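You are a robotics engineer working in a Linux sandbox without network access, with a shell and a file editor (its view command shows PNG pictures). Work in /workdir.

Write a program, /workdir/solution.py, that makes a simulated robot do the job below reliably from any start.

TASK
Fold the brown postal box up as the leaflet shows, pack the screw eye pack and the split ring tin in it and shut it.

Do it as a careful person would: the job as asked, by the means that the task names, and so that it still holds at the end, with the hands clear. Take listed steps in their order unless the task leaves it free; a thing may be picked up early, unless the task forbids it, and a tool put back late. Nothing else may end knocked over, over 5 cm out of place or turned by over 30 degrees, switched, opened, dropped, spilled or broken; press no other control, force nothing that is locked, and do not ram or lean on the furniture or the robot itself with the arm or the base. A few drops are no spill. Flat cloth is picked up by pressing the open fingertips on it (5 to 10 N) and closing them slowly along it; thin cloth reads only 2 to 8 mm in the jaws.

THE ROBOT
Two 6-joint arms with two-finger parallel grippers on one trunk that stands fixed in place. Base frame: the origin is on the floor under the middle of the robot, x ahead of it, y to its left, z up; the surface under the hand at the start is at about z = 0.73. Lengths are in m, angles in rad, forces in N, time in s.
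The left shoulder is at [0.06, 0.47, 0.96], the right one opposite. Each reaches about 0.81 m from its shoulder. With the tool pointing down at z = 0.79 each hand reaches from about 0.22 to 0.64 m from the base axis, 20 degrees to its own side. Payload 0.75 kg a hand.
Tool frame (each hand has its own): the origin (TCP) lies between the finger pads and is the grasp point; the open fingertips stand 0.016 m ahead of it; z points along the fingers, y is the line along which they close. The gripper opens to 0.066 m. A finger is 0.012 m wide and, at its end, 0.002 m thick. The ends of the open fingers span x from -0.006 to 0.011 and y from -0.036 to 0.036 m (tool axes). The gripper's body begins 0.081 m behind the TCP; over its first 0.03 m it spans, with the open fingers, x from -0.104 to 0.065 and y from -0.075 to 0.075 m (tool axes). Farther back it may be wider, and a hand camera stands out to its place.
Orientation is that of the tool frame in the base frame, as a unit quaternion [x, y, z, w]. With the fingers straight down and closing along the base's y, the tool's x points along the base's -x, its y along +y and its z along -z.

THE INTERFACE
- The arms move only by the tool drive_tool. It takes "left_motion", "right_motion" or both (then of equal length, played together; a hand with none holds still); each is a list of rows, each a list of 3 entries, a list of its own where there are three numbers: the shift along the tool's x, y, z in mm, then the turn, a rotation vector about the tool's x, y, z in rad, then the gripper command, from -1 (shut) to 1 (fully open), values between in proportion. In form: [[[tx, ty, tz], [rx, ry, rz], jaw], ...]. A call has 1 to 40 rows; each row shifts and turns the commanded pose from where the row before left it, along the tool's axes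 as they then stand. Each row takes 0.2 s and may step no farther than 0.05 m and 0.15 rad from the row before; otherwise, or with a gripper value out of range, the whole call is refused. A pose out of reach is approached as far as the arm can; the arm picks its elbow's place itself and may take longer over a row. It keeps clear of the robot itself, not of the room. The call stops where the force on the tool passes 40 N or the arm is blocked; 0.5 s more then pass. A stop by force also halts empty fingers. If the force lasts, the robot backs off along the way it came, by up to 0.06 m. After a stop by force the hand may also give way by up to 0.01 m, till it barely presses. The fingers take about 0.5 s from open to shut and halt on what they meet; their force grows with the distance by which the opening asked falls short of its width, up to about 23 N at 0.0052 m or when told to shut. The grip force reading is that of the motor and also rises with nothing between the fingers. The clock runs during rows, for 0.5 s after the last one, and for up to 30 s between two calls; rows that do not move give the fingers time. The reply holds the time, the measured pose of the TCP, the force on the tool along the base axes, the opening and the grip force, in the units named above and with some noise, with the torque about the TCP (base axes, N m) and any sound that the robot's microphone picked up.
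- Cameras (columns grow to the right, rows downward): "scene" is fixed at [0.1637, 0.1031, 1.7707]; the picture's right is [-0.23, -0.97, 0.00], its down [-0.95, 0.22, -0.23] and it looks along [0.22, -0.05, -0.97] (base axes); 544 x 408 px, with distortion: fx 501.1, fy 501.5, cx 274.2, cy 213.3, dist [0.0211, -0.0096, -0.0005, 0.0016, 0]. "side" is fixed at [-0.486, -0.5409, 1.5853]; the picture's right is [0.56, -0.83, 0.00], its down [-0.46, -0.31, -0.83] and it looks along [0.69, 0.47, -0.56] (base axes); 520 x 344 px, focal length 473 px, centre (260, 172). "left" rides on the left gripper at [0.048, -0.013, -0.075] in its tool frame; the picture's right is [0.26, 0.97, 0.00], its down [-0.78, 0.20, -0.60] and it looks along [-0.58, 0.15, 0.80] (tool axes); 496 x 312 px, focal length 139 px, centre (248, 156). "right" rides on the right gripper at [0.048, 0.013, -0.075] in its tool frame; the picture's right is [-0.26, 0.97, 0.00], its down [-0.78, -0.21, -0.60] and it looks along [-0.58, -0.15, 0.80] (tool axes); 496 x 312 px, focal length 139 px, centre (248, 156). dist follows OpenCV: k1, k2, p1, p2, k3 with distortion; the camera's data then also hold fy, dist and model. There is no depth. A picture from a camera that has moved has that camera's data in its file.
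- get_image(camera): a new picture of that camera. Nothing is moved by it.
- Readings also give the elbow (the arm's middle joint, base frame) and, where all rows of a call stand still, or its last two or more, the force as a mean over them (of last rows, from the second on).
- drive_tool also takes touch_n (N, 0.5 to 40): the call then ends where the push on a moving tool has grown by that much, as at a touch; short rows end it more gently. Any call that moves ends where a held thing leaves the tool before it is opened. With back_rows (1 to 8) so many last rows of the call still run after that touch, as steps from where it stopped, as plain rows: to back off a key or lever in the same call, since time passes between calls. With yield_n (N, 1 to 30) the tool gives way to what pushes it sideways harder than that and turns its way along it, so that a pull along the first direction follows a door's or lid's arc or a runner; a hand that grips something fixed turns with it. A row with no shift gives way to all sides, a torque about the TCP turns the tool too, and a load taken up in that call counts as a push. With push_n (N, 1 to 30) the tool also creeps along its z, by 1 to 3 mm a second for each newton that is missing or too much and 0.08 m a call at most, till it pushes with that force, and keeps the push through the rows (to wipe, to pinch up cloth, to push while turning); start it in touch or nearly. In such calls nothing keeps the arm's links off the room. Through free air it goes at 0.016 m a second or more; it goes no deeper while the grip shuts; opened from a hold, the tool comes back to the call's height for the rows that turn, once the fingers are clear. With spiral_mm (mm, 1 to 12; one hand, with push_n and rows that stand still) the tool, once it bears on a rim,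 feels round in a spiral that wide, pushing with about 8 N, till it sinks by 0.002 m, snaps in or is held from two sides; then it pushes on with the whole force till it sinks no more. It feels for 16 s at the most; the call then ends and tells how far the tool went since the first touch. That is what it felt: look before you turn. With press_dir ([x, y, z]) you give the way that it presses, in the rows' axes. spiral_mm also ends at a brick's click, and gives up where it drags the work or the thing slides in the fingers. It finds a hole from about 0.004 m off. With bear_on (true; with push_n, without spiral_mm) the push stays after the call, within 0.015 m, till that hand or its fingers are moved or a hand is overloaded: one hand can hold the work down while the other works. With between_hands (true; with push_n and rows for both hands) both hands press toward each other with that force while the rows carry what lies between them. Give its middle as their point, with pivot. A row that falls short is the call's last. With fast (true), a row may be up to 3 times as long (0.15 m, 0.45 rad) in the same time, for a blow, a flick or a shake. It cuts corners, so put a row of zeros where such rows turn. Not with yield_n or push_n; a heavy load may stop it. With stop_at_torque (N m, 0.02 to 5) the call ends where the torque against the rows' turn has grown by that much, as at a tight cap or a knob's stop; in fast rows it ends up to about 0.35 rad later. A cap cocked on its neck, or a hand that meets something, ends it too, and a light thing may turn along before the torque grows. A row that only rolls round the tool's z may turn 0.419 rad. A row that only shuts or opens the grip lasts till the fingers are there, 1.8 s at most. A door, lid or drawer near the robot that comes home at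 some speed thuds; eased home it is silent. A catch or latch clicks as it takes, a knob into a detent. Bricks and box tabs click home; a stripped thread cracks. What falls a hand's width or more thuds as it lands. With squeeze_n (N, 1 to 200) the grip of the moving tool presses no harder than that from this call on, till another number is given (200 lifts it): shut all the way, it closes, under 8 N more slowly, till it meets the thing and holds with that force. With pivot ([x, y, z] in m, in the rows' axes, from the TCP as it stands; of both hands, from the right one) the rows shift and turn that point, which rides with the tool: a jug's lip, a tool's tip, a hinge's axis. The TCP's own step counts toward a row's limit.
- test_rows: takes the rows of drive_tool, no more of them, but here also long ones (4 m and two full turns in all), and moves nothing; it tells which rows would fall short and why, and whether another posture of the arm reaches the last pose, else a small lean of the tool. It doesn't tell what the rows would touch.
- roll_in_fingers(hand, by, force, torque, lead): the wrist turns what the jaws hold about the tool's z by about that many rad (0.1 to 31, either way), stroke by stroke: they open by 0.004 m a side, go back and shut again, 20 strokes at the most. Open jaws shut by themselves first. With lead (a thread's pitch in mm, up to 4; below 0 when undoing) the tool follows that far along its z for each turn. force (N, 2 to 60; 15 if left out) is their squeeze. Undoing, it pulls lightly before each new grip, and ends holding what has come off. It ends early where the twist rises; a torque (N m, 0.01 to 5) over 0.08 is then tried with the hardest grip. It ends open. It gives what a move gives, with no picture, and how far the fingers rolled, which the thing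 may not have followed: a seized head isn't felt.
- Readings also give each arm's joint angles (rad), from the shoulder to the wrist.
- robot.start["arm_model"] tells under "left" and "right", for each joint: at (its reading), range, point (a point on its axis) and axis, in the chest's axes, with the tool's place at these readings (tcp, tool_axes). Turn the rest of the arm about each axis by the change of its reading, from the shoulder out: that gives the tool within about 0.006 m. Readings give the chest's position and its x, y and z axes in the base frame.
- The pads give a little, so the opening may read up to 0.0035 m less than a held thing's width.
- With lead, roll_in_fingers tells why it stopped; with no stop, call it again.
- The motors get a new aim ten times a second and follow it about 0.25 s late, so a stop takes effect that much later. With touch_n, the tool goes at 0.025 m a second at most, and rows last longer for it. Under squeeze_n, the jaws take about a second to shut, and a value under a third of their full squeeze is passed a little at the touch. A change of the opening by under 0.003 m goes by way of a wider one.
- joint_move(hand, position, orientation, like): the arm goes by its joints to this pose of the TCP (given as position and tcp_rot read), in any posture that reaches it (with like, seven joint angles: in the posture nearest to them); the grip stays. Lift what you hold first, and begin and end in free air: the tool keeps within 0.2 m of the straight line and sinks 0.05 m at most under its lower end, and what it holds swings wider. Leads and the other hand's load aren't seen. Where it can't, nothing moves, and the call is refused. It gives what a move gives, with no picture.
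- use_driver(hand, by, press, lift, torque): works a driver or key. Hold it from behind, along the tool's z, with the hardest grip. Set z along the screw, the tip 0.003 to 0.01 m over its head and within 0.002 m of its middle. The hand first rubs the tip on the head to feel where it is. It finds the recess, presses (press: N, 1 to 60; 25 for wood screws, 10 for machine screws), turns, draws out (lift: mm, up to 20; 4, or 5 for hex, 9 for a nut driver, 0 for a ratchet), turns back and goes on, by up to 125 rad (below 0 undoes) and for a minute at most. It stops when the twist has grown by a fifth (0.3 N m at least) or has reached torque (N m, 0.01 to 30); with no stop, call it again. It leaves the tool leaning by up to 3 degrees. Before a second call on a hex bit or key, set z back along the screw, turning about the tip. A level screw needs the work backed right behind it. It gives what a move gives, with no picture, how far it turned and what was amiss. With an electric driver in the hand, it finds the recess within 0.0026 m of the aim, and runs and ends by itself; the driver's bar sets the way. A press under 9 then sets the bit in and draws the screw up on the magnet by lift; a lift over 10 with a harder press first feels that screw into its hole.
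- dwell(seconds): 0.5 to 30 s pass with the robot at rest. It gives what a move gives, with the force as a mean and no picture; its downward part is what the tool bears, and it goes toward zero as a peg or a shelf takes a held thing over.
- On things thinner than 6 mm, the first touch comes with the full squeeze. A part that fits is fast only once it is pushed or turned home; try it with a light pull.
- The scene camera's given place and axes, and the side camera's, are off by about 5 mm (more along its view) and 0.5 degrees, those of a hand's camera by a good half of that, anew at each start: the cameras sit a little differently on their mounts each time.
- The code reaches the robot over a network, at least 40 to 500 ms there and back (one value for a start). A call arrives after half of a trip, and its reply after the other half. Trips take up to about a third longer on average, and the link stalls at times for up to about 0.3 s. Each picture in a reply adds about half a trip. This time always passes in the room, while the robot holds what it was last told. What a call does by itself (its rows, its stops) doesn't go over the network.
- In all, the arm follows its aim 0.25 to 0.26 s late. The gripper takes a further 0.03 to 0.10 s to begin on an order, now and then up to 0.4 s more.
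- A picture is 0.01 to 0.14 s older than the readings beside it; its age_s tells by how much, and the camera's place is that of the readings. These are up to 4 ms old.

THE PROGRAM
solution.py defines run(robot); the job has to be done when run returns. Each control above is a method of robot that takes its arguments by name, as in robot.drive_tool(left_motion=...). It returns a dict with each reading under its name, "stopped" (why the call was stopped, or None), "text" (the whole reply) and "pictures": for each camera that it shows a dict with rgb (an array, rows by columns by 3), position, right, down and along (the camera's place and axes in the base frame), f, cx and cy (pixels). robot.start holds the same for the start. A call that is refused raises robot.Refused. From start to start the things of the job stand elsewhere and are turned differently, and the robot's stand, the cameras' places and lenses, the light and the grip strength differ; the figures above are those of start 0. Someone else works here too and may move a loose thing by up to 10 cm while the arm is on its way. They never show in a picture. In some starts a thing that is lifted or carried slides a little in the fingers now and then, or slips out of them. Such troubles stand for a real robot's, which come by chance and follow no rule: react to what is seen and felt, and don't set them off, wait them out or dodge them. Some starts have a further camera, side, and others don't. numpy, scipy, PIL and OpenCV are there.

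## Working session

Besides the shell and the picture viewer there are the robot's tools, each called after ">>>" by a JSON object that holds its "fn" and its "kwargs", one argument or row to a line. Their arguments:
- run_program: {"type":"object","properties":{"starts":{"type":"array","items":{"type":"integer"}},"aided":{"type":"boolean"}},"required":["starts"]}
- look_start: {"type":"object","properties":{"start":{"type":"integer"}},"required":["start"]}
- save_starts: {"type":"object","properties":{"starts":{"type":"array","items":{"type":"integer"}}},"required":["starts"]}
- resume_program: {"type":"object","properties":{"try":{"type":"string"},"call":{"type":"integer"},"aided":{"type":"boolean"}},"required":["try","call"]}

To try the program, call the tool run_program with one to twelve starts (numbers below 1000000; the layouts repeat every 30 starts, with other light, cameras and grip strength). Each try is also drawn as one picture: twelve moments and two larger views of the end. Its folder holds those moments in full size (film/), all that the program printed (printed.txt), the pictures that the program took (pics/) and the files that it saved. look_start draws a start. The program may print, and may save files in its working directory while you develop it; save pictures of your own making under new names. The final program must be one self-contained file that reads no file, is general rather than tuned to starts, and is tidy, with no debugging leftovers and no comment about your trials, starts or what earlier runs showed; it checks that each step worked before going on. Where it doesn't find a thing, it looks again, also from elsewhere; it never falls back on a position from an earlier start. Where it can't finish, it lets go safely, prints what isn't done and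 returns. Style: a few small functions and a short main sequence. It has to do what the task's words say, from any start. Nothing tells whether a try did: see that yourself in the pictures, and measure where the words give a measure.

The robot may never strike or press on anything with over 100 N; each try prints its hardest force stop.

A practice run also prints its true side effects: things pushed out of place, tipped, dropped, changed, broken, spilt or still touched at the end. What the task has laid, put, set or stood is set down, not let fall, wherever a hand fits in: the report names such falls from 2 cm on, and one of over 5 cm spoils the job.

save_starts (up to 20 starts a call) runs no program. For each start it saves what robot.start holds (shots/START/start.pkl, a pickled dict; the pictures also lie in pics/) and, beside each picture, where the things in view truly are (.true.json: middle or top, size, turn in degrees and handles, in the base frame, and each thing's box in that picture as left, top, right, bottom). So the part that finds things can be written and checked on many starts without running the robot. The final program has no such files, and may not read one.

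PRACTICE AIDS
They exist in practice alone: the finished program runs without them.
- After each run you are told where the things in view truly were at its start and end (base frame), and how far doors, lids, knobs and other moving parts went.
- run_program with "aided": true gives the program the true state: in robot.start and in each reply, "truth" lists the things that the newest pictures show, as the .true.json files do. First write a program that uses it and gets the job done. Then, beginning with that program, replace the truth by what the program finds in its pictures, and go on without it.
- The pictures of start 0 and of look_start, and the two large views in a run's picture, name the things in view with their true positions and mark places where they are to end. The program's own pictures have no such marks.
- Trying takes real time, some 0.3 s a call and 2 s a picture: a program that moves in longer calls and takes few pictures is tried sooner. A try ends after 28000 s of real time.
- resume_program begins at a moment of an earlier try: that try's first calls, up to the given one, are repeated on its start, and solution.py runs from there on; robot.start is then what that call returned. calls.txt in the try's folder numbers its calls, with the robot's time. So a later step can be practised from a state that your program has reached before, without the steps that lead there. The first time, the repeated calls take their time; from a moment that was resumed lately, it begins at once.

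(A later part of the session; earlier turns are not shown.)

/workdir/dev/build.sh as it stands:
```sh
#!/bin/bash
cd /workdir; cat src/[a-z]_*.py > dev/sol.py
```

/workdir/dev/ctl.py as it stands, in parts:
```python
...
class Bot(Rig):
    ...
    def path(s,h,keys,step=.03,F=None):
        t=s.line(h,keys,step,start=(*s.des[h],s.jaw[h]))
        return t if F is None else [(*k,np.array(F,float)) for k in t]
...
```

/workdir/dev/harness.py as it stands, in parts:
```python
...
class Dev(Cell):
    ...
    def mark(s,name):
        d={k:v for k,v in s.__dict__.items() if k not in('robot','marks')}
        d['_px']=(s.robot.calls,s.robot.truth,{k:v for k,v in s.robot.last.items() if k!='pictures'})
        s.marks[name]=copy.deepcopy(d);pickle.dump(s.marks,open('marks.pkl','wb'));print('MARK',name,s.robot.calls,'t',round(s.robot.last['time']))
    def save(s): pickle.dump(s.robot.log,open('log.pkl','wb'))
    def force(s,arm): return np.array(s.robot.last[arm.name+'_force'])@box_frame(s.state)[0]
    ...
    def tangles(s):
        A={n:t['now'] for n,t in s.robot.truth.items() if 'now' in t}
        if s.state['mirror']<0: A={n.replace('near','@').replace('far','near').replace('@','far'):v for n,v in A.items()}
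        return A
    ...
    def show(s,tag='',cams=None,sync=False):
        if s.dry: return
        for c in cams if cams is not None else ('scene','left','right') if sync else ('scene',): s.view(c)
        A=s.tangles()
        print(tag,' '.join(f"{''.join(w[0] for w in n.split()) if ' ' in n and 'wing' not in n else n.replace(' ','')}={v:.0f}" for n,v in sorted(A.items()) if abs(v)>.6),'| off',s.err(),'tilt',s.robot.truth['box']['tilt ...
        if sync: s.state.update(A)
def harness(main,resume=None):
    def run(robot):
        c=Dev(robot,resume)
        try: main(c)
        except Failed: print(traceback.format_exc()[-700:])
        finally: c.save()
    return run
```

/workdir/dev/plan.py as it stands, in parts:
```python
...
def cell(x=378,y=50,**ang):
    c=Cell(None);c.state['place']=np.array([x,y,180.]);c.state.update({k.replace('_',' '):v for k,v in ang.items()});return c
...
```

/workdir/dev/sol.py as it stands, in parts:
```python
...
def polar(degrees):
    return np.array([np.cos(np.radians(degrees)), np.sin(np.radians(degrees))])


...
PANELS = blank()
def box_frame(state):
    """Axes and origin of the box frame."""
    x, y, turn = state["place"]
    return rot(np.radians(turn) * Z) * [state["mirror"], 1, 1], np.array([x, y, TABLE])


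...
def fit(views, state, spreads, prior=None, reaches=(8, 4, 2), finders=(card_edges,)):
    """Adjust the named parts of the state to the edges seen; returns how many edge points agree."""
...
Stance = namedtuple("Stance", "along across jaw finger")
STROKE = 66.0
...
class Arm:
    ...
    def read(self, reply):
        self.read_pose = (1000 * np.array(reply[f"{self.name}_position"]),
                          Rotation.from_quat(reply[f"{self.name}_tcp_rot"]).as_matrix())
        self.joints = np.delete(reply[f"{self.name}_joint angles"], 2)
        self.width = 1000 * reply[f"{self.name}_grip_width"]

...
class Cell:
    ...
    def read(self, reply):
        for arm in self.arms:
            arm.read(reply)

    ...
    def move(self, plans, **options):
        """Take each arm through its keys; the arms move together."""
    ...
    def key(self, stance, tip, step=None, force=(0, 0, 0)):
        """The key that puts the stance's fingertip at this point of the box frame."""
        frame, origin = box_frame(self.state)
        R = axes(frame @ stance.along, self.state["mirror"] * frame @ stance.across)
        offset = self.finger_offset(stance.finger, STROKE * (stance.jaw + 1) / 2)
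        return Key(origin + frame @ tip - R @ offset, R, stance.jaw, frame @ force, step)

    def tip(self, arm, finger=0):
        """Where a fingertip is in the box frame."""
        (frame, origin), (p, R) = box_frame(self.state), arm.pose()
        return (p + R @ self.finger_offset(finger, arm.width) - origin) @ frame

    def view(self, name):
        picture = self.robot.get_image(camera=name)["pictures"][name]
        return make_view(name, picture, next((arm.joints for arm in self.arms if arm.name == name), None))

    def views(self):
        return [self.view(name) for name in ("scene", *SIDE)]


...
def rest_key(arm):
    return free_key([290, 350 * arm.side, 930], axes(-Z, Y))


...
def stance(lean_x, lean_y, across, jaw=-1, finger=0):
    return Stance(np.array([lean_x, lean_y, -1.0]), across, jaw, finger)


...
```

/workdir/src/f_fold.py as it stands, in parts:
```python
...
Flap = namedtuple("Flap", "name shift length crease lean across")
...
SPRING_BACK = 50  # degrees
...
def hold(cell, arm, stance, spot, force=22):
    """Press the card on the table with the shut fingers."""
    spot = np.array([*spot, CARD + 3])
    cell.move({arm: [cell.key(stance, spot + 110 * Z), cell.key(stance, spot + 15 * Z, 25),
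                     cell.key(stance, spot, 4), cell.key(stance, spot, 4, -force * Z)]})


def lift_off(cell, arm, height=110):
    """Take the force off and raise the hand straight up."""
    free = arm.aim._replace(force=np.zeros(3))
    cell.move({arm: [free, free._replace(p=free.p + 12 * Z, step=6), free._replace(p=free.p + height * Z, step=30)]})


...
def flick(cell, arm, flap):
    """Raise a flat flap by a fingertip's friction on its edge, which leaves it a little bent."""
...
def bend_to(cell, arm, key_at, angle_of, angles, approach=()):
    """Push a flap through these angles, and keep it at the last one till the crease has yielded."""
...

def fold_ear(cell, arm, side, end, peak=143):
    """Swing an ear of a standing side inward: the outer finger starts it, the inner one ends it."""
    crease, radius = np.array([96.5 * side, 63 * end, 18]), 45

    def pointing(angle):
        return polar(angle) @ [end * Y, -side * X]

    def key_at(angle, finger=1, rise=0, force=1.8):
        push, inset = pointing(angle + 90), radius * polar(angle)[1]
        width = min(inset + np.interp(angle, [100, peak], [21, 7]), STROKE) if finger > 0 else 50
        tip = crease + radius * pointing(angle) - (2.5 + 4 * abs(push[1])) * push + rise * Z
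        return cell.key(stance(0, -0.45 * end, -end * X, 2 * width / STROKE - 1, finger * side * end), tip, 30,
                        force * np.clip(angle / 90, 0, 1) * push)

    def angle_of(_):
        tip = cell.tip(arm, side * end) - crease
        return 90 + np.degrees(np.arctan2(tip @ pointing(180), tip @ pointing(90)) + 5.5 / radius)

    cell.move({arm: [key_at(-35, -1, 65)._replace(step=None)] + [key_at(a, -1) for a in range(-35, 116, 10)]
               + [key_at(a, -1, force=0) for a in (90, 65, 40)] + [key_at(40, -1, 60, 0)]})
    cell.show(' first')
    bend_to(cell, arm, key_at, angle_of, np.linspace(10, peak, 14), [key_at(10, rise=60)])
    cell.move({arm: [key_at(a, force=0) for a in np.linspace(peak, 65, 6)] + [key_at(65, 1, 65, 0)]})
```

>>> {"fn": "resume_program", "kwargs": {
  "try": "028_start21",
  "call": 187,
  "aided": true
}}

```text
start 21: the program ran to its end; ended at 372 s after 18 calls; force stops 0; side effects: post box front is still touched; post box inner is still touched; post box right side is still touched; picture: runs/032_start21/film.png
truly, at the start (base frame, m): brown postal box middle [0.38, 0.053, 0.731], turned -175.0 degrees; screw eye pack middle [0.415, 0.415, 0.738], turned 89.0 degrees; brown postal box inside top [0.38, 0.051, 0.733], turned -175.0 degrees; split ring tin middle [0.426, -0.306, 0.738], turned 172.0 degrees; brown postal box inner wall middle [0.366, 0.214, 0.731], turned to -0.0 degrees (shut 90.0, open 0.0); brown postal box wall top middle [0.369, 0.181, 0.731], turned to -0.0 degrees (shut 90.0, open 0.0); brown postal box front wall middle [0.372, 0.149, 0.731], turned to -0.0 degrees (shut 90.0, open 0.0); brown postal box lid middle [0.396, -0.134, 0.731], turned to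 -0.0 degrees (shut 90.0, open 0.0); brown postal box back wall middle [0.388, -0.043, 0.731], turned to -0.0 degrees (shut 90.0, open 0.0); brown postal box right lid wing middle [0.283, -0.147, 0.731], turned to 0.0 degrees (shut 90.0, open 0.0); brown postal box right back ear middle [0.262, -0.051, 0.731], turned to 0.0 degrees (shut 90.0, open 0.0); brown postal box right front ear middle [0.246, 0.134, 0.731], turned to -0.0 degrees (shut 90.0, open 0.0); brown postal box left front ear middle [0.497, 0.156, 0.731], turned to -0.0 degrees (shut 90.0, open 0.0); brown postal box lid flap middle [0.404, -0.22, 0.731], turned to -0.0 degrees (shut 90.0, open 0.0); brown postal box right side middle [0.254, 0.042, 0.731], turned to -0.0 degrees (shut 90.0, open 0.0); brown postal box left lid wing middle [0.51, -0.127, 0.731], turned to 0.0 degrees (shut 90.0, open 0.0)
truly, at the end (base frame, m): brown postal box middle [0.422, 0.008, 0.731], turned 177.0 degrees; screw eye pack middle [0.415, 0.415, 0.738], turned 89.0 degrees; brown postal box inside top [0.422, 0.006, 0.733], turned 177.0 degrees; split ring tin middle [0.426, -0.321, 0.738], turned 167.0 degrees; brown postal box front wall middle [0.425, 0.074, 0.761], turned to 90.4 degrees (shut 90.0, open 0.0); brown postal box inner wall middle [0.425, 0.068, 0.765], turned to 118.8 degrees (shut 90.0, open 0.0); brown postal box right front ear middle [0.357, 0.074, 0.762], turned to 90.0 degrees (shut 90.0, open 0.0); brown postal box wall top middle [0.425, 0.071, 0.792], turned to 60.8 degrees (shut 90.0, open 0.0); brown postal box right side middle [0.324, 0.013, 0.761], turned to 87.9 degrees (shut 90.0, open 0.0); brown postal box right back ear middle [0.35, -0.054, 0.762], turned to 85.4 degrees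 (shut 90.0, open 0.0); brown postal box left side middle [0.519, 0.003, 0.761], turned to 88.0 degrees (shut 90.0, open 0.0); brown postal box left back ear middle [0.487, -0.061, 0.762], turned to 85.3 degrees (shut 90.0, open 0.0); brown postal box back wall middle [0.417, -0.088, 0.731], turned to 0.0 degrees (shut 90.0, open 0.0); brown postal box right lid wing middle [0.299, -0.177, 0.732], turned to 0.1 degrees (shut 90.0, open 0.0); brown postal box lid middle [0.412, -0.179, 0.732], turned to 0.0 degrees (shut 90.0, open 0.0); postal box leaflet middle [0.689, 0.065, 0.863], turned -78.0 degrees
truly, parts that move: brown postal box inner wall turns from 90 (shut) to 0 (open) degrees: -0 at the start, -0 to 121.3 on the way, 118.8 at the end; brown postal box wall top turns from 90 (shut) to 0 (open) degrees: -0 at the start, -0 to 60.8 on the way, 60.8 at the end; brown postal box front wall turns from 90 (shut) to 0 (open) degrees: -0 at the start, -0 to 90.5 on the way, 90.4 at the end; brown postal box lid turns from 90 (shut) to 0 (open) degrees: -0 at the start, -0.1 to -0 on the way, 0 at the end; brown postal box back wall turns from 90 (shut) to 0 (open) degrees: -0 at the start, -0.1 to 1.6 on the way, 0 at the end; brown postal box right lid wing turns from 90 (shut) to 0 (open) degrees: 0 at the start, 0 to 0.1 on the way, 0.1 at the end; brown postal box right back ear turns from 90 (shut) to 0 (open) degrees: 0 at the start, 0 to 86.3 on the way, 85.4 at the end; brown postal box right front ear turns from 90 (shut) to 0 (open) degrees: -0 at the start, -0 to 90 on the way, 90 at the end
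[ -2.4 -59.8  33.6]
light [ -2.  -54.4  37.2] 9.0 10 [ 8.4 -9.6 -7.7]  bw=2 fbe=85 ffe=90 fs=88 fw=90 iw=120 nbe=86 nfe=90 ns=88 wt=58 | off [-5.  -5.4  1.1] tilt 2
8 [ -0.5 -56.   32.8] 8.7 9 [ 0.  -2.  11.3]  fbe=85 ffe=90 fs=88 fw=90 iw=120 nbe=86 nfe=90 ns=88 wt=60 | off [-5.  -5.4  1.1] tilt 0
14 [  1.7 -55.8  21. ] 9.3 6 [ 3.8 -4.6  8.9]  fbe=85 ffe=90 fs=88 fw=90 iw=120 nbe=86 nfe=90 ns=88 wt=60 | off [-5.  -5.4  1.1] tilt 0
18 [  4.6 -56.2  13.9] 9.0 6 [-2.   2.   7.9]  fbe=85 ffe=90 fs=88 fw=90 iw=119 nbe=86 nfe=90 ns=88 wt=60 | off [-5.  -5.4  1.1] tilt 0
MARK slid 195 t 355
 fbe=85 ffe=90 fs=88 fw=90 iw=119 nbe=85 nfe=90 ns=88 wt=61 | off [-3.9 -6.4  1.1] tilt 0
[ 67.3 -58.8  68.3] [2.  8.4 5. ] 0 [  6.8 -56.8  12.3] 9.0 5 [-1.4  1.4  7.8]  fbe=85 ffe=90 fs=88 fw=90 iw=119 nbe=85 nfe=90 ns=88 wt=61 | off [-3.9 -6.4  1.1] tilt 0
[ 68.6 -52.   49.9] [0.2 1.2 3.8] 8 [  6.8 -56.8  12.3] 9.0 6 [-0.1  1.1  7.5]  fbe=85 ffe=90 fs=88 fw=90 iw=119 nbe=85 nfe=90 ns=88 wt=61 | off [-3.8 -7.4  1.1] tilt 0
[ 69.2 -48.7  43.3] [ 0.3 -0.4  6.6] 16 [  7.5 -57.4  11.3] 9.0 6 [-1.6  1.2  7.4]  fbe=85 ffe=90 fs=88 fw=90 iw=119 nbe=85 nfe=90 ns=88 wt=61 | off [-3.8 -7.4  1.1] tilt 0
[ 67.1 -48.5  43.3] [-0.7  0.5 11.4] 24 [  7.5 -57.4  11.3] 9.0 5 [-0.9  0.6  7.6]  fbe=85 ffe=90 fs=88 fw=90 iw=119 nbe=85 nfe=90 ns=88 wt=61 | off [-3.8 -7.4  1.1] tilt 0
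MARK pressed 205 t 372
```

```bash
cd /workdir; ls runs/032_start21/pics | grep png; python3 - <<'E'
from PIL import Image
import numpy as np,glob
f=sorted(glob.glob('runs/032_start21/pics/*right.png'))[-1]
a=np.asarray(Image.open(f).convert('RGB')).astype(float)
a=(255*(a/255)**0.55).astype('uint8')
Image.fromarray(a).resize((1488,936),Image.LANCZOS).save('tmp/m.png')
E
```

```text
229_left.png
231_scene.png
233_scene.png
235_scene.png
237_scene.png
240_right.png
241_scene.png
243_scene.png
245_scene.png
247_scene.png
```

View /workdir/tmp/m.png

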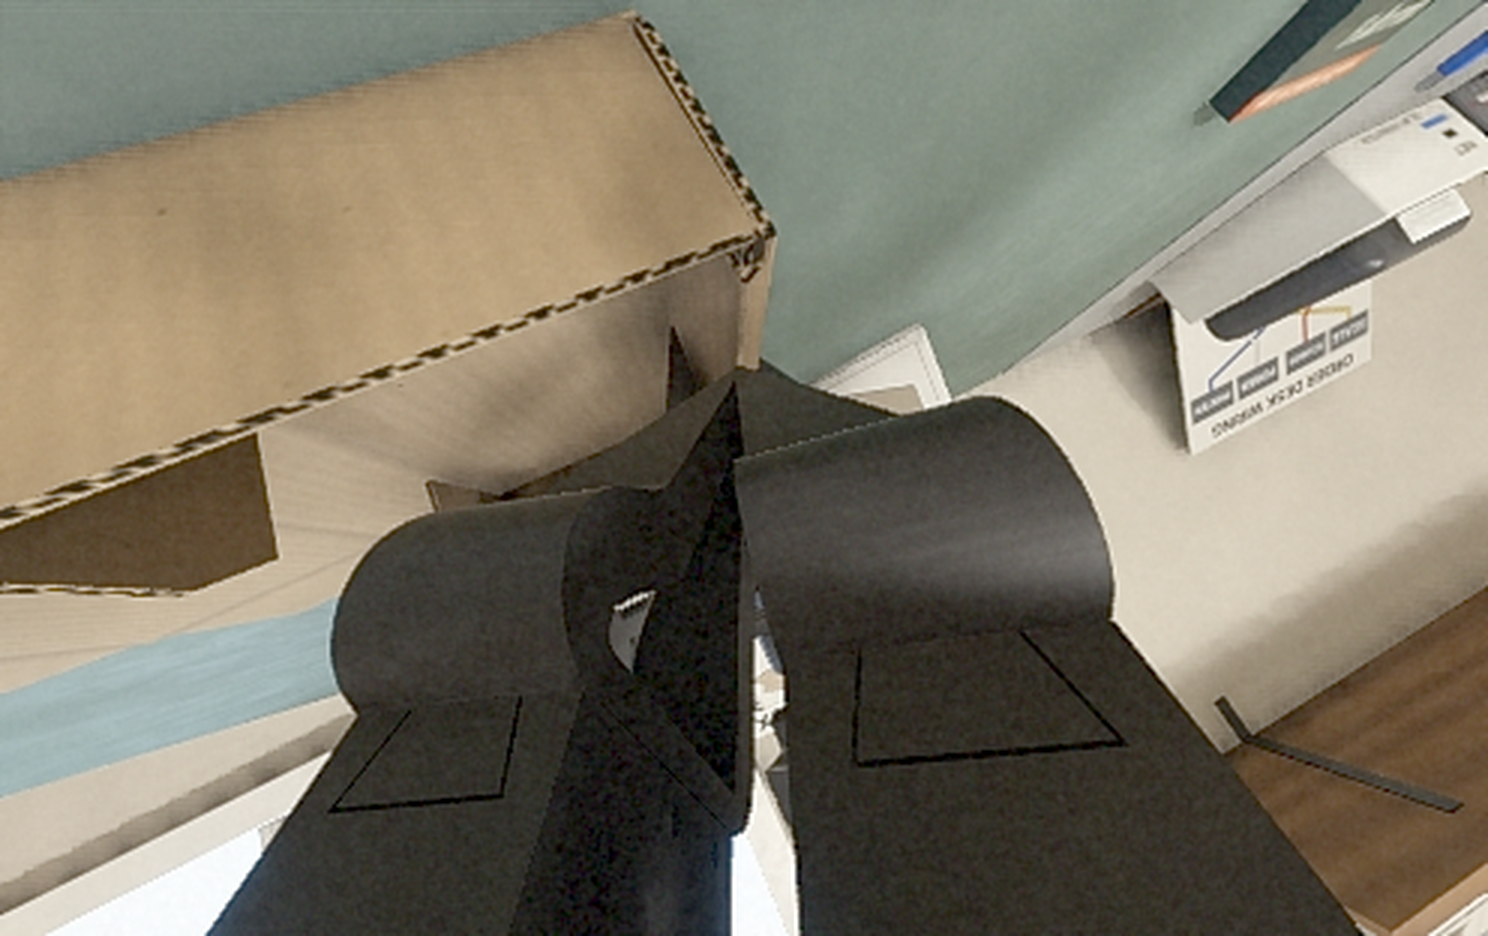

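```bash
cd /workdir; cat > solution.py <<'E'
import sys; sys.path.insert(0,'/workdir/dev')
from harness import *
def main(c):
    F,B=c.front,c.back
    def st(t):
        print(t,c.tip(F,-1),round(F.width,1),c.force(F),end=' ');c.show('',('scene',))
    k=B.aim._replace(force=0*Z);fr=box_frame(c.state)[0]
    c.move({B:[k,k._replace(p=k.p+fr@[20,-25,8],step=8)]});c.show('',('right',))
    c.move({B:[k._replace(p=k.p+[0,-80,90],step=25)]})
    P=stance(-.9,-.55,-Y);y=-65
    for f in (0,8,16,24):
        if f==0: c.move({B:[c.key(P,np.array([90,50,110.])),c.key(P,np.array([80,y,85.]),20),c.key(P,np.array([65,y,70.]),4)]})
        else: c.move({B:[c.key(P,np.array([65,y,67.]),4,-f*Z)]*3})
        print(c.tip(B),c.force(B),end=' ');st(f)
    c.mark('pressed')
run=harness(main,('032_start21','slid'))
E
python3 dev/dry.py 21
```

```text
dry ok 18 s
  main:8 hands 5
  main:12 hands 8
  main:13 hands 8
```

>>> {"fn": "resume_program", "kwargs": {
  "try": "032_start21",
  "call": 195,
  "aided": true
}}

```text
start 21: the program ran to its end; ended at 373 s after 11 calls; force stops 0; side effects: post box front is still touched; post box roll is still touched; post box inner is still touched; picture: runs/033_start21/film.png
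truly, at the start (base frame, m): brown postal box middle [0.38, 0.053, 0.731], turned -175.0 degrees; screw eye pack middle [0.415, 0.415, 0.738], turned 89.0 degrees; brown postal box inside top [0.38, 0.051, 0.733], turned -175.0 degrees; split ring tin middle [0.426, -0.306, 0.738], turned 172.0 degrees; brown postal box inner wall middle [0.366, 0.214, 0.731], turned to -0.0 degrees (shut 90.0, open 0.0); brown postal box wall top middle [0.369, 0.181, 0.731], turned to -0.0 degrees (shut 90.0, open 0.0); brown postal box front wall middle [0.372, 0.149, 0.731], turned to -0.0 degrees (shut 90.0, open 0.0); brown postal box lid middle [0.396, -0.134, 0.731], turned to -0.0 degrees (shut 90.0, open 0.0); brown postal box back wall middle [0.388, -0.043, 0.731], turned to -0.0 degrees (shut 90.0, open 0.0); brown postal box right lid wing middle [0.283, -0.147, 0.731], turned to 0.0 degrees (shut 90.0, open 0.0); brown postal box right back ear middle [0.262, -0.051, 0.731], turned to 0.0 degrees (shut 90.0, open 0.0); brown postal box right front ear middle [0.246, 0.134, 0.731], turned to -0.0 degrees (shut 90.0, open 0.0); brown postal box left front ear middle [0.497, 0.156, 0.731], turned to -0.0 degrees (shut 90.0, open 0.0); brown postal box lid flap middle [0.404, -0.22, 0.731], turned to -0.0 degrees (shut 90.0, open 0.0); brown postal box right side middle [0.254, 0.042, 0.731], turned to -0.0 degrees (shut 90.0, open 0.0); brown postal box left lid wing middle [0.51, -0.127, 0.731], turned to 0.0 degrees (shut 90.0, open 0.0)
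truly, at the end (base frame, m): brown postal box middle [0.42, 0.008, 0.731], turned 176.0 degrees; screw eye pack middle [0.415, 0.415, 0.738], turned 89.0 degrees; brown postal box inside top [0.42, 0.006, 0.733], turned 176.0 degrees; split ring tin middle [0.426, -0.321, 0.738], turned 167.0 degrees; brown postal box front wall middle [0.424, 0.074, 0.761], turned to 90.4 degrees (shut 90.0, open 0.0); brown postal box inner wall middle [0.424, 0.068, 0.765], turned to 117.8 degrees (shut 90.0, open 0.0); brown postal box wall top middle [0.424, 0.071, 0.792], turned to 61.9 degrees (shut 90.0, open 0.0); brown postal box right front ear middle [0.356, 0.076, 0.762], turned to 90.0 degrees (shut 90.0, open 0.0); brown postal box right side middle [0.322, 0.015, 0.761], turned to 88.0 degrees (shut 90.0, open 0.0); brown postal box left side middle [0.517, 0.002, 0.761], turned to 88.0 degrees (shut 90.0, open 0.0); brown postal box right back ear middle [0.347, -0.052, 0.762], turned to 86.4 degrees (shut 90.0, open 0.0); brown postal box left back ear middle [0.483, -0.062, 0.762], turned to 85.3 degrees (shut 90.0, open 0.0); brown postal box back wall middle [0.413, -0.088, 0.732], turned to 0.0 degrees (shut 90.0, open 0.0); brown postal box lid middle [0.407, -0.179, 0.732], turned to -0.0 degrees (shut 90.0, open 0.0); brown postal box right lid wing middle [0.294, -0.174, 0.732], turned to 0.1 degrees (shut 90.0, open 0.0); postal box leaflet middle [0.689, 0.065, 0.863], turned -78.0 degrees
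truly, parts that move: brown postal box inner wall turns from 90 (shut) to 0 (open) degrees: -0 at the start, -0 to 121.3 on the way, 117.8 at the end; brown postal box wall top turns from 90 (shut) to 0 (open) degrees: -0 at the start, -0 to 61.9 on the way, 61.9 at the end; brown postal box front wall turns from 90 (shut) to 0 (open) degrees: -0 at the start, -0 to 90.5 on the way, 90.4 at the end; brown postal box lid turns from 90 (shut) to 0 (open) degrees: -0 at the start, -0.1 to -0 on the way, -0 at the end; brown postal box back wall turns from 90 (shut) to 0 (open) degrees: -0 at the start, -0 to 1.6 on the way, 0 at the end; brown postal box right lid wing turns from 90 (shut) to 0 (open) degrees: 0 at the start, 0 to 0.1 on the way, 0.1 at the end; brown postal box right back ear turns from 90 (shut) to 0 (open) degrees: 0 at the start, 0 to 91.5 on the way, 86.4 at the end; brown postal box right front ear turns from 90 (shut) to 0 (open) degrees: -0 at the start, -0 to 90 on the way, 90 at the end
 fbe=85 ffe=90 fs=88 fw=90 iw=119 nbe=92 nfe=90 ns=88 wt=61 | off [-1.8 -7.2  0.1] tilt 0
[ 67.9 -64.2  68.8] [ 4.4 10.4  3.9] 0 [  7.8 -57.7  11.3] 9.0 [-1.4  1.1  7.8]  fbe=85 ffe=90 fs=88 fw=90 iw=119 nbe=86 nfe=90 ns=88 wt=61 | off [-1.8 -7.2  0.1] tilt 0
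[ 68.4 -65.6  65.9] [ 1.8  1.9 10.1] 8 [  7.8 -57.7  11.3] 9.0 [-1.2  1.4  7.1]  fbe=85 ffe=90 fs=88 fw=90 iw=119 nbe=86 nfe=90 ns=88 wt=61 | off [-1.8 -7.2  0.1] tilt 0
[ 68.3 -67.2  65.7] [-0.5 -5.3 14.5] 16 [  7.8 -57.7  11.3] 9.0 [-1.4  0.7  7.4]  fbe=85 ffe=90 fs=88 fw=90 iw=118 nbe=86 nfe=90 ns=88 wt=61 | off [-1.8 -7.2  0.1] tilt 0
[ 68.2 -67.1  65.9] [-0.6 -1.8 19.2] 24 [  7.8 -57.7  11.3] 9.0 [-0.8  0.9  7.3]  fbe=85 ffe=90 fs=88 fw=90 iw=118 nbe=86 nfe=90 ns=88 wt=62 | off [-1.8 -7.2  0.1] tilt 0
MARK pressed 206 t 373
```

```bash
cd /workdir; python3 - <<'E'
from PIL import Image
import numpy as np,glob
f=sorted(glob.glob('runs/033_start21/pics/*right.png'));print(f)
a=np.asarray(Image.open(f[-1]).convert('RGB')).astype(float)
a=(255*(a/255)**0.55).astype('uint8')
Image.fromarray(a).resize((1488,936),Image.LANCZOS).save('tmp/m.png')
E
```

```text
['runs/033_start21/pics/240_right.png']
```

View /workdir/tmp/m.png

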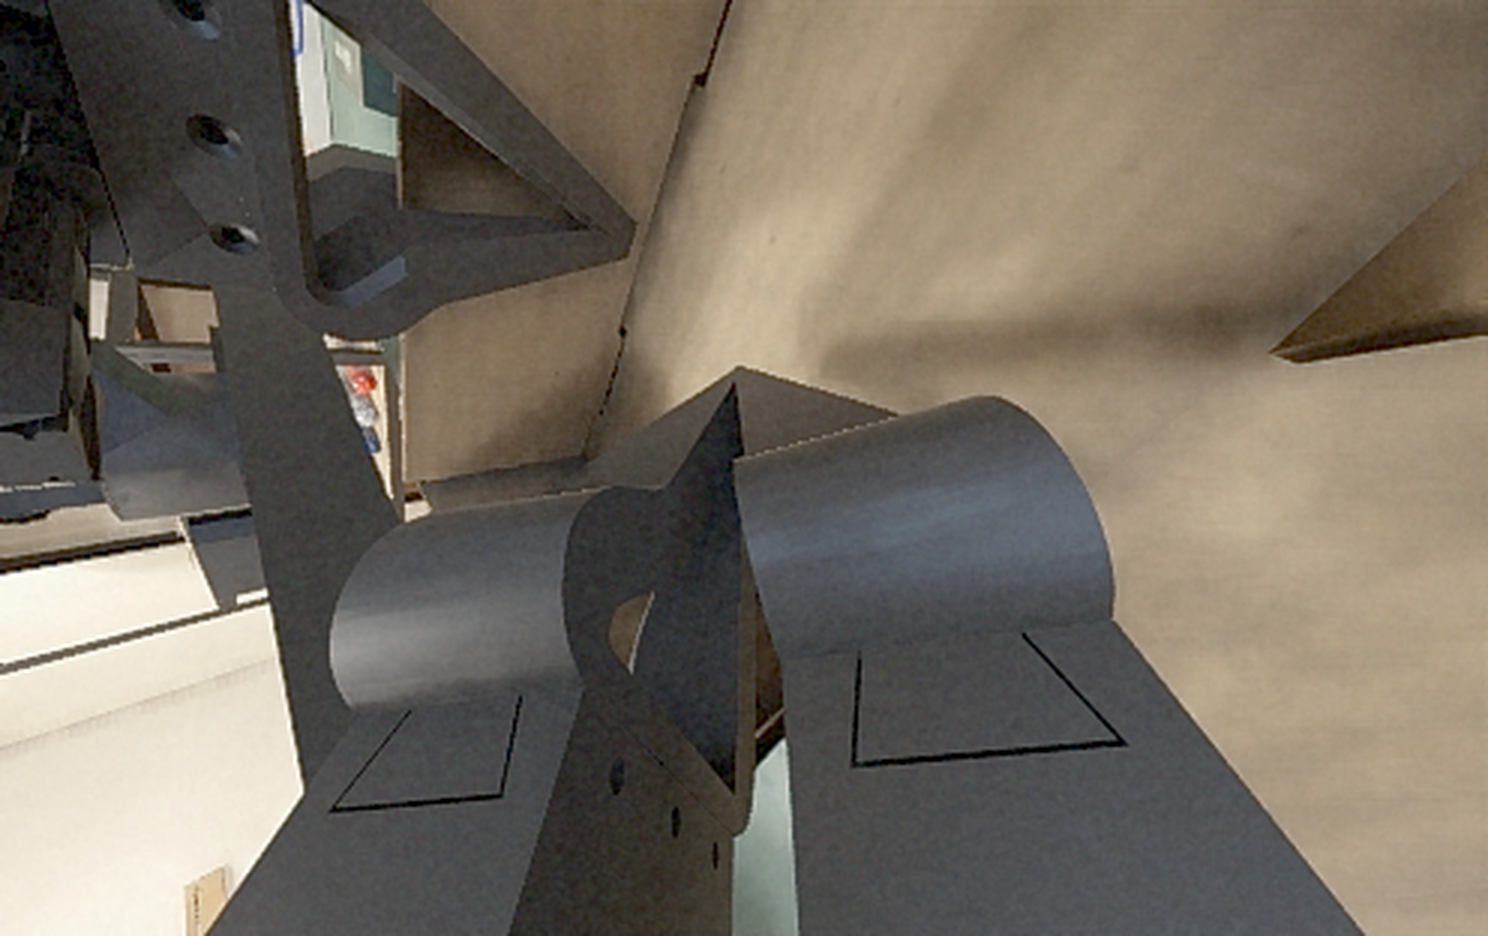

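```bash
cd /workdir; cat > solution.py <<'E'
import sys; sys.path.insert(0,'/workdir/dev')
from harness import *
def main(c):
    F,B=c.front,c.back
    def st(t):
        c.view('scene');A=c.tangles()
        print(t,c.tip(B),c.force(B),round(F.width,1),[A[n] for n in('front wall','wall top','inner wall','near side','near front ear')])
    P=stance(-.9,-.55,-Y)
    c.move({B:[B.aim._replace(force=0*Z)]*2})
    for y in (-63.5,-62):
        c.move({B:[c.key(P,np.array([65,y,74.]),4)]*2})
        c.move({B:[c.key(P,np.array([65,y,68.]),2),c.key(P,np.array([65,y,68.]),4,-8*Z)]});st(y)
        c.move({B:[c.key(P,np.array([65,y+1,68.]),4,-24*Z)]*3});st(y)
        if y==-63.5:
            k=F.aim._replace(force=0*Z)
            for w in (16,24,32,16,0):
                c.move({F:[k._replace(jaw=w/33-1,p=k.p+box_frame(c.state)[0]@[0,max(w-9,0)/2,-8])]*3},squeeze_n=200 if w==0 else 15);st(f'w{w}')
            c.move({B:[B.aim._replace(force=0*Z)]*2})
run=harness(main,('033_start21','pressed'))
E
python3 dev/dry.py 21
```

```text
dry ok 28 s
  main:9 hands 7
  main:11 hands 3
  main:12 hands 4
  main:13 hands 6
  main:17 hands 10
  main:18 hands 13
```

>>> {"fn": "resume_program", "kwargs": {
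  "try": "033_start21",
  "call": 206,
  "aided": true
}}

```text
start 21: the program ran to its end; ended at 395 s after 22 calls; force stops 0; side effects: post box front is still touched; post box inner is still touched; picture: runs/034_start21/film.png
truly, at the start (base frame, m): brown postal box middle [0.38, 0.053, 0.731], turned -175.0 degrees; screw eye pack middle [0.415, 0.415, 0.738], turned 89.0 degrees; brown postal box inside top [0.38, 0.051, 0.733], turned -175.0 degrees; split ring tin middle [0.426, -0.306, 0.738], turned 172.0 degrees; brown postal box inner wall middle [0.366, 0.214, 0.731], turned to -0.0 degrees (shut 90.0, open 0.0); brown postal box wall top middle [0.369, 0.181, 0.731], turned to -0.0 degrees (shut 90.0, open 0.0); brown postal box front wall middle [0.372, 0.149, 0.731], turned to -0.0 degrees (shut 90.0, open 0.0); brown postal box lid middle [0.396, -0.134, 0.731], turned to -0.0 degrees (shut 90.0, open 0.0); brown postal box back wall middle [0.388, -0.043, 0.731], turned to -0.0 degrees (shut 90.0, open 0.0); brown postal box right lid wing middle [0.283, -0.147, 0.731], turned to 0.0 degrees (shut 90.0, open 0.0); brown postal box right back ear middle [0.262, -0.051, 0.731], turned to 0.0 degrees (shut 90.0, open 0.0); brown postal box right front ear middle [0.246, 0.134, 0.731], turned to -0.0 degrees (shut 90.0, open 0.0); brown postal box left front ear middle [0.497, 0.156, 0.731], turned to -0.0 degrees (shut 90.0, open 0.0); brown postal box lid flap middle [0.404, -0.22, 0.731], turned to -0.0 degrees (shut 90.0, open 0.0); brown postal box right side middle [0.254, 0.042, 0.731], turned to -0.0 degrees (shut 90.0, open 0.0); brown postal box left lid wing middle [0.51, -0.127, 0.731], turned to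 0.0 degrees (shut 90.0, open 0.0)
truly, at the end (base frame, m): brown postal box middle [0.42, 0.007, 0.732], turned 176.0 degrees; screw eye pack middle [0.415, 0.415, 0.738], turned 89.0 degrees; brown postal box inside top [0.42, 0.005, 0.733], turned 176.0 degrees; split ring tin middle [0.423, -0.331, 0.738], turned 172.0 degrees; brown postal box inner wall middle [0.424, 0.067, 0.762], turned to 99.1 degrees (shut 90.0, open 0.0); brown postal box front wall middle [0.425, 0.074, 0.761], turned to 90.0 degrees (shut 90.0, open 0.0); brown postal box wall top middle [0.425, 0.07, 0.791], turned to 81.4 degrees (shut 90.0, open 0.0); brown postal box right front ear middle [0.357, 0.075, 0.762], turned to 89.6 degrees (shut 90.0, open 0.0); brown postal box right side middle [0.323, 0.014, 0.761], turned to 88.9 degrees (shut 90.0, open 0.0); brown postal box left side middle [0.517, 0.0, 0.761], turned to 88.9 degrees (shut 90.0, open 0.0); brown postal box right back ear middle [0.348, -0.053, 0.762], turned to 86.3 degrees (shut 90.0, open 0.0); brown postal box left back ear middle [0.483, -0.063, 0.762], turned to 85.1 degrees (shut 90.0, open 0.0); brown postal box back wall middle [0.414, -0.089, 0.732], turned to -0.0 degrees (shut 90.0, open 0.0); brown postal box lid middle [0.408, -0.18, 0.732], turned to 0.0 degrees (shut 90.0, open 0.0); postal box leaflet middle [0.689, 0.065, 0.863], turned -78.0 degrees; brown postal box right lid wing middle [0.294, -0.175, 0.732], turned to 0.1 degrees (shut 90.0, open 0.0)
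truly, parts that move: brown postal box inner wall turns from 90 (shut) to 0 (open) degrees: -0 at the start, -0 to 119.2 on the way, 99.1 at the end; brown postal box wall top turns from 90 (shut) to 0 (open) degrees: -0 at the start, -0 to 81.4 on the way, 81.4 at the end; brown postal box front wall turns from 90 (shut) to 0 (open) degrees: -0 at the start, -0 to 90.4 on the way, 90 at the end; brown postal box lid turns from 90 (shut) to 0 (open) degrees: -0 at the start, -0.1 to -0 on the way, 0 at the end; brown postal box back wall turns from 90 (shut) to 0 (open) degrees: -0 at the start, -0.8 to 0.1 on the way, -0 at the end; brown postal box right lid wing turns from 90 (shut) to 0 (open) degrees: 0 at the start, 0 to 0.1 on the way, 0.1 at the end; brown postal box right back ear turns from 90 (shut) to 0 (open) degrees: 0 at the start, 0 to 91.5 on the way, 86.3 at the end; brown postal box right front ear turns from 90 (shut) to 0 (open) degrees: -0 at the start, -0 to 90 on the way, 89.6 at the end
-63.5 [ 67.7 -62.7  66.8] [ 1.8  1.  11.7] 9.0 [90.3, 62.5, 117.2, 88.0, 89.9]
-63.5 [ 67.8 -62.6  66.2] [ 3.1  8.6 24.3] 9.0 [90.2, 72.2, 108.0, 88.4, 89.8]
  ! 213 None ['heard: click, click']
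w16 [ 67.8 -62.3  65. ] [ 3.   7.7 25.1] 16.2 [90.0, 80.4, 98.8, 88.8, 89.6]
w24 [ 67.8 -62.3  65. ] [ 2.5  7.  24.2] 24.3 [90.0, 80.4, 98.8, 88.8, 89.6]
w32 [ 67.9 -62.   63.8] [ 2.6  7.9 23.7] 32.4 [90.0, 80.4, 98.8, 88.8, 89.6]
w16 [ 67.7 -61.6  63.8] [ 3.2  5.8 24.5] 15.9 [89.9, 80.6, 98.6, 88.8, 89.6]
w0 [ 67.5 -62.3  64.5] [ 1.7  5.3 23.4] 8.4 [89.8, 81.3, 99.2, 88.9, 89.6]
-62 [ 67.  -61.2  65.1] [2.1 1.2 9.5] 8.4 [89.7, 81.4, 99.0, 88.9, 89.6]
-62 [ 67.6 -60.2  63. ] [-0.3 -1.8 20.9] 8.4 [90.0, 81.4, 99.1, 88.9, 89.6]
```

```bash
cd /workdir
cat runs/027_start21/solution.py; cat runs/027_start21/printed.txt; python3 - <<'E'
import pickle
L=pickle.load(open('/workdir/runs/034_start21/log.pkl','rb'))
for e in L:
    if 'click' in e['r']['text']: print({k:v for k,v in e['r'].items() if k not in('truth','pictures')})
E
```

```text
import sys; sys.path.insert(0,'/workdir/dev')
from harness import *
def place(c): fit(c.views(),c.state,{'place':[10,10,3]},reaches=(12,6,3,2));c.show('fit',())
def main(c):
    F,B=c.front,c.back
    HB=stance(0,-.6,np.r_[polar(150),0]);HF=stance(0,.6,np.r_[polar(30),0])
    hold(c,B,HB,(-35,25));c.state['near side']=11
    fold_over(c,F,Flap('near side',0,59,126,.4,-X),138);c.state['near side']=85;c.show('fold',sync=True)
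    lift_off(c,B);c.move({B:[rest_key(B)]});place(c);c.mark('sides')
    for end,(arm,oth,H) in ((1,(B,F,HF)),(-1,(F,B,HB))):
        hold(c,oth,H,(0,-45*end),15)
        for s in (1,-1): fold_ear(c,arm,s,end,149);c.state[('near' if s>0 else 'far')+(' back ear' if end>0 else ' front ear')]=90;c.show('ear',sync=True)
        lift_off(c,oth);c.move({F:[rest_key(F)],B:[rest_key(B)]});place(c);c.mark(f'ears{end}')
    hold(c,B,stance(0,-1.05,np.r_[polar(120),0]),(0,25),24)
    flick(c,F,Flap('front wall',0,123,190,0,-Y));c.state['front wall']=13;c.show('flick',sync=True);c.mark('flick')
run=harness(main,('026_start21','sides'))
  137  139  139  139 peak fs=80 nbe=-10 nfe=-10 ns=140 | off [-5.8 -4.7  1. ] tilt 0
fold fs=80 ns=82 | off [-5.8 -4.7  1. ] tilt 0
fit fs=80 ns=82 | off [-5.6 -5.3  0.9] tilt 0
MARK sides 94 t 189
 first fs=80 nbe=54 ns=80 | off [-5.6 -5.3  0.9] tilt 0
  155  152  151  151 peak fs=80 nbe=148 ns=75 | off [-5.6 -5.3  0.9] tilt 0
ear fs=80 nbe=86 ns=78 | off [-5.6 -5.3  0.9] tilt 0
 first fbe=53 fs=79 nbe=86 ns=78 | off [-5.6 -5.3  0.9] tilt 0
  152  150  152  150 peak fbe=145 fs=78 nbe=86 ns=78 | off [-5.6 -5.3  0.9] tilt 0
ear fbe=86 fs=81 nbe=86 ns=78 | off [-5.6 -5.3  0.9] tilt 0
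fit fbe=85 fs=81 nbe=86 ns=78 | off [-5.1 -5.4  1.2] tilt 0
MARK ears1 123 t 254
 first fbe=85 fs=81 nbe=86 nfe=53 ns=81 | off [-5.1 -5.4  1.2] tilt 0
  155  155  151  149 peak fbe=85 fs=81 nbe=86 nfe=144 ns=75 | off [-5.1 -5.4  1.2] tilt 0
ear fbe=85 fs=81 nbe=86 nfe=85 ns=79 | off [-5.1 -5.4  1.2] tilt 0
 first fbe=85 ffe=52 fs=80 nbe=86 nfe=85 ns=79 | off [-5.1 -5.4  1.2] tilt 0
  151  151  150  150 peak fbe=85 ffe=142 fs=79 nbe=86 nfe=85 ns=79 | off [-5.1 -5.4  1.2] tilt 0
ear fbe=85 ffe=84 fs=81 nbe=86 nfe=85 ns=79 | off [-5.1 -5.4  1.2] tilt 0
fit fbe=85 ffe=84 fs=81 nbe=86 nfe=85 ns=79 | off [-6.  -5.5  1.1] tilt 0
MARK ears-1 151 t 313
flick fbe=85 ffe=84 fs=81 fw=22 nbe=86 nfe=85 ns=79 | off [-6.  -5.5  1.1] tilt 0
MARK flick 158 t 330
{'stopped': None, 'text': "time: 382.0\nleft_position: [0.4289, 0.0692, 0.7559]\nleft_tcp_rot: [0.064, 0.997, 0.038, 0.013]\nleft_force: [-4.2, 5.5, 0.8]\nleft_mean force: [-5.09, 6.6, 0.93]\nleft_wrist_torque: [0.14, 0.16, -0.08]\nleft_grip_width: 0.0162\nleft_grasp_force: 1.4\nleft_joint angles: [0.853, 0.962, 0.0, 1.049, -0.079, 1.168, 0.756]\nleft_elbow: [0.2439, 0.2591, 1.0829]\nright_position: [0.3379, 0.0766, 0.8095]\nright_tcp_rot: [-0.055, 0.917, 0.186, 0.347]\nright_force: [-3.6, -7.5, 25.1]\nright_mean force: [-3.02, -6.9, 23.85]\nright_wrist_torque: [0.1, -0.07, 0.07]\nright_grip_width: 0.0\nright_grasp_force: 23.1\nright_joint angles: [1.253, 0.794, 0.0, 1.421, -1.133, 0.543, 2.03]\nright_elbow: [0.14, -0.2268, 1.1279]\nleft joints allow a turn about the tool's z of: [3.665, -2.269]\nchest position: [-0.0003, 0.0001, 0.9601]\nchest axes: [[1.0, 0.0, 0.0003], [0.0, 1.0, 0.0], [-0.0003, 0.0, 1.0]]\nheard: click, click", 'time': 382.0, 'left_position': [0.4289, 0.0692, 0.7559], 'left_tcp_rot': [0.064, 0.997, 0.038, 0.013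], 'left_force': [-4.2, 5.5, 0.8], 'left_mean force': [-5.09, 6.6, 0.93], 'left_wrist_torque': [0.14, 0.16, -0.08], 'left_grip_width': 0.0162, 'left_grasp_force': 1.4, 'left_joint angles': [0.853, 0.962, 0.0, 1.049, -0.079, 1.168, 0.756], 'left_elbow': [0.2439, 0.2591, 1.0829], 'right_position': [0.3379, 0.0766, 0.8095], 'right_tcp_rot': [-0.055, 0.917, 0.186, 0.347], 'right_force': [-3.6, -7.5, 25.1], 'right_mean force': [-3.02, -6.9, 23.85], 'right_wrist_torque': [0.1, -0.07, 0.07], 'right_grip_width': 0.0, 'right_grasp_force': 23.1, 'right_joint angles': [1.253, 0.794, 0.0, 1.421, -1.133, 0.543, 2.03], 'right_elbow': [0.14, -0.2268, 1.1279], "left joints allow a turn about the tool's z of": [3.665, -2.269], 'chest position': [-0.0003, 0.0001, 0.9601], 'chest axes': [[1.0, 0.0, 0.0003], [0.0, 1.0, 0.0], [-0.0003, 0.0, 1.0]], 'heard': 'click, click'}
```

```bash
cd /workdir; python3 - <<'E'
s=open('src/f_fold.py').read()
i=s.index('def fold_ear')
s=s[:i]+'''def fold_ear(cell, arm, side, end, finger, start, peak):
    """Swing an ear of a standing side inward with the outer (-1) or, farther, the inner (1) finger."""
    crease, radius = np.array([96.5 * side, 63 * end, 18]), 45

    def pointing(angle):
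        return polar(angle) @ [end * Y, -side * X]

    def key_at(angle, rise=0, force=1.8):
        push, inset = pointing(angle + 90), radius * polar(angle)[1]
        width = min(inset + np.interp(angle, [100, peak], [21, 7]), STROKE) if finger > 0 else 50
        tip = crease + radius * pointing(angle) - (2.5 + 4 * abs(push[1])) * push + rise * Z
        return cell.key(stance(0, -0.45 * end, -end * X, 2 * width / STROKE - 1, finger * side * end), tip, 30,
                        force * np.clip(angle / 90, 0, 1) * push)

    def angle_of(_):
        tip = cell.tip(arm, finger * side * end) - crease
        return 90 + np.degrees(np.arctan2(tip @ pointing(180), tip @ pointing(90)) + 5.5 / radius)

    bend_to(cell, arm, key_at, angle_of, np.linspace(start, peak, 15), [key_at(start, 65)._replace(step=None)])
    cell.move({arm: [key_at(a, force=0) for a in np.linspace(peak, peak / 2 - 10, 6)] + [key_at(peak / 2 - 10, 65, 0)]})


'''
open('src/f_fold.py','w').write(s)
E
cat > src/g_roll.py <<'E'
def roll_keys(cell, start, lean=88):
    """Keys that raise the front wall with the inner finger and roll the inner wall over and down."""
    foot, keys = PANELS["front wall"].hinge, []

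    def up(angle):
        return polar(angle) @ [-Y, Z]

    def add(tip, tilt, width, force):
        pose = Stance(-up(90 - tilt), -Y, 2 * width / STROKE - 1, -1)
        keys.append(cell.key(pose, tip, 30, force))

    for angle in np.linspace(start, lean, 10):
        tilt, depth = np.interp(angle, [30, lean], [44, 30]), np.interp(angle, [60, lean], [20, 10])
        tip = foot + 123 * up(angle) - depth * up(max(angle, 115 - tilt)) - 3 * up(angle + 90)
        add(np.maximum(tip, [-np.inf, -np.inf, 6]), tilt, 0,
            2 * min(1, (angle - start) / SPRING_BACK) * up(angle + 90) - 3 * np.clip((70 - angle) / 40, 0, 1) * up(angle))
    top = foot + 59 * up(lean)
    for roll in range(10, 181, 10):
        radius = np.interp(roll, [30, 100, 120, 180], [48, 41, 41, 52])
        tip = top + 6.5 * up(lean + roll / 2) + radius * up(lean + roll) - 2.5 * up(lean + roll + 90)
        width = min(roll, tip[1] - top[1] + np.interp(roll, [100, 150, 180], [12, 3, 1]))
        push = np.interp(roll, [0, 130, 170], [2, 5, 0]) * up(lean + roll + 90)
        add(tip, np.interp(roll, [0, 70], [30, 0]), width, push - np.interp(roll, [120, 170], [0, 6]) * Z)
    return keys


E
cat > solution.py <<'E'
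import sys; sys.path.insert(0,'/workdir/dev')
from harness import *
def place(c): fit(c.views(),c.state,{'place':[10,10,3]},reaches=(12,6,3,2));c.show('fit',())
def main(c):
    F,B=c.front,c.back
    HB=stance(0,-.6,np.r_[polar(150),0])
    hold(c,B,HB,(0,45),15)
    for s in (1,-1): fold_ear(c,F,s,-1,-1,-35,116);c.state[('near' if s>0 else 'far')+' front ear']=70;c.show('ear',sync=True)
    lift_off(c,B);c.move({F:[rest_key(F)],B:[rest_key(B)]});place(c)
    hold(c,B,stance(0,-1.05,np.r_[polar(120),0]),(0,25),24)
    flick(c,F,Flap('front wall',0,123,190,0,-Y));c.state['front wall']=13;c.show('flick',sync=True);c.mark('flick')
    ks=roll_keys(c,c.state['front wall']);k=ks[0]._replace(p=ks[0].p-14*box_frame(c.state)[0][:,1])
    c.move({F:[k._replace(p=k.p+90*Z,step=None),k._replace(step=20)]})
    def st(t):
        c.view('scene');A=c.tangles()
        print(t,c.tip(F,-1),round(F.width),c.force(F),[round(A[n]) for n in('front wall','wall top','inner wall','near side','far side','near front ear','far front ear')])
    for i,j in ((0,5),(5,10),(10,15),(15,17),(17,19),(19,22),(22,24),(24,26),(26,28)):
        c.move({F:ks[i:j]},squeeze_n=10);st(j)
    c.mark('down')
    c.move({F:[ks[-1]._replace(jaw=-1)]*4});st('pinch');c.mark('pinch')
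run=harness(main,('027_start21','ears1'))
E
python3 dev/dry.py 21
```

```text
dry ok 92 s
  fold_ear:782/bend_to:729 left near front ear 1; left leaflet -5; left far front ear 1
```

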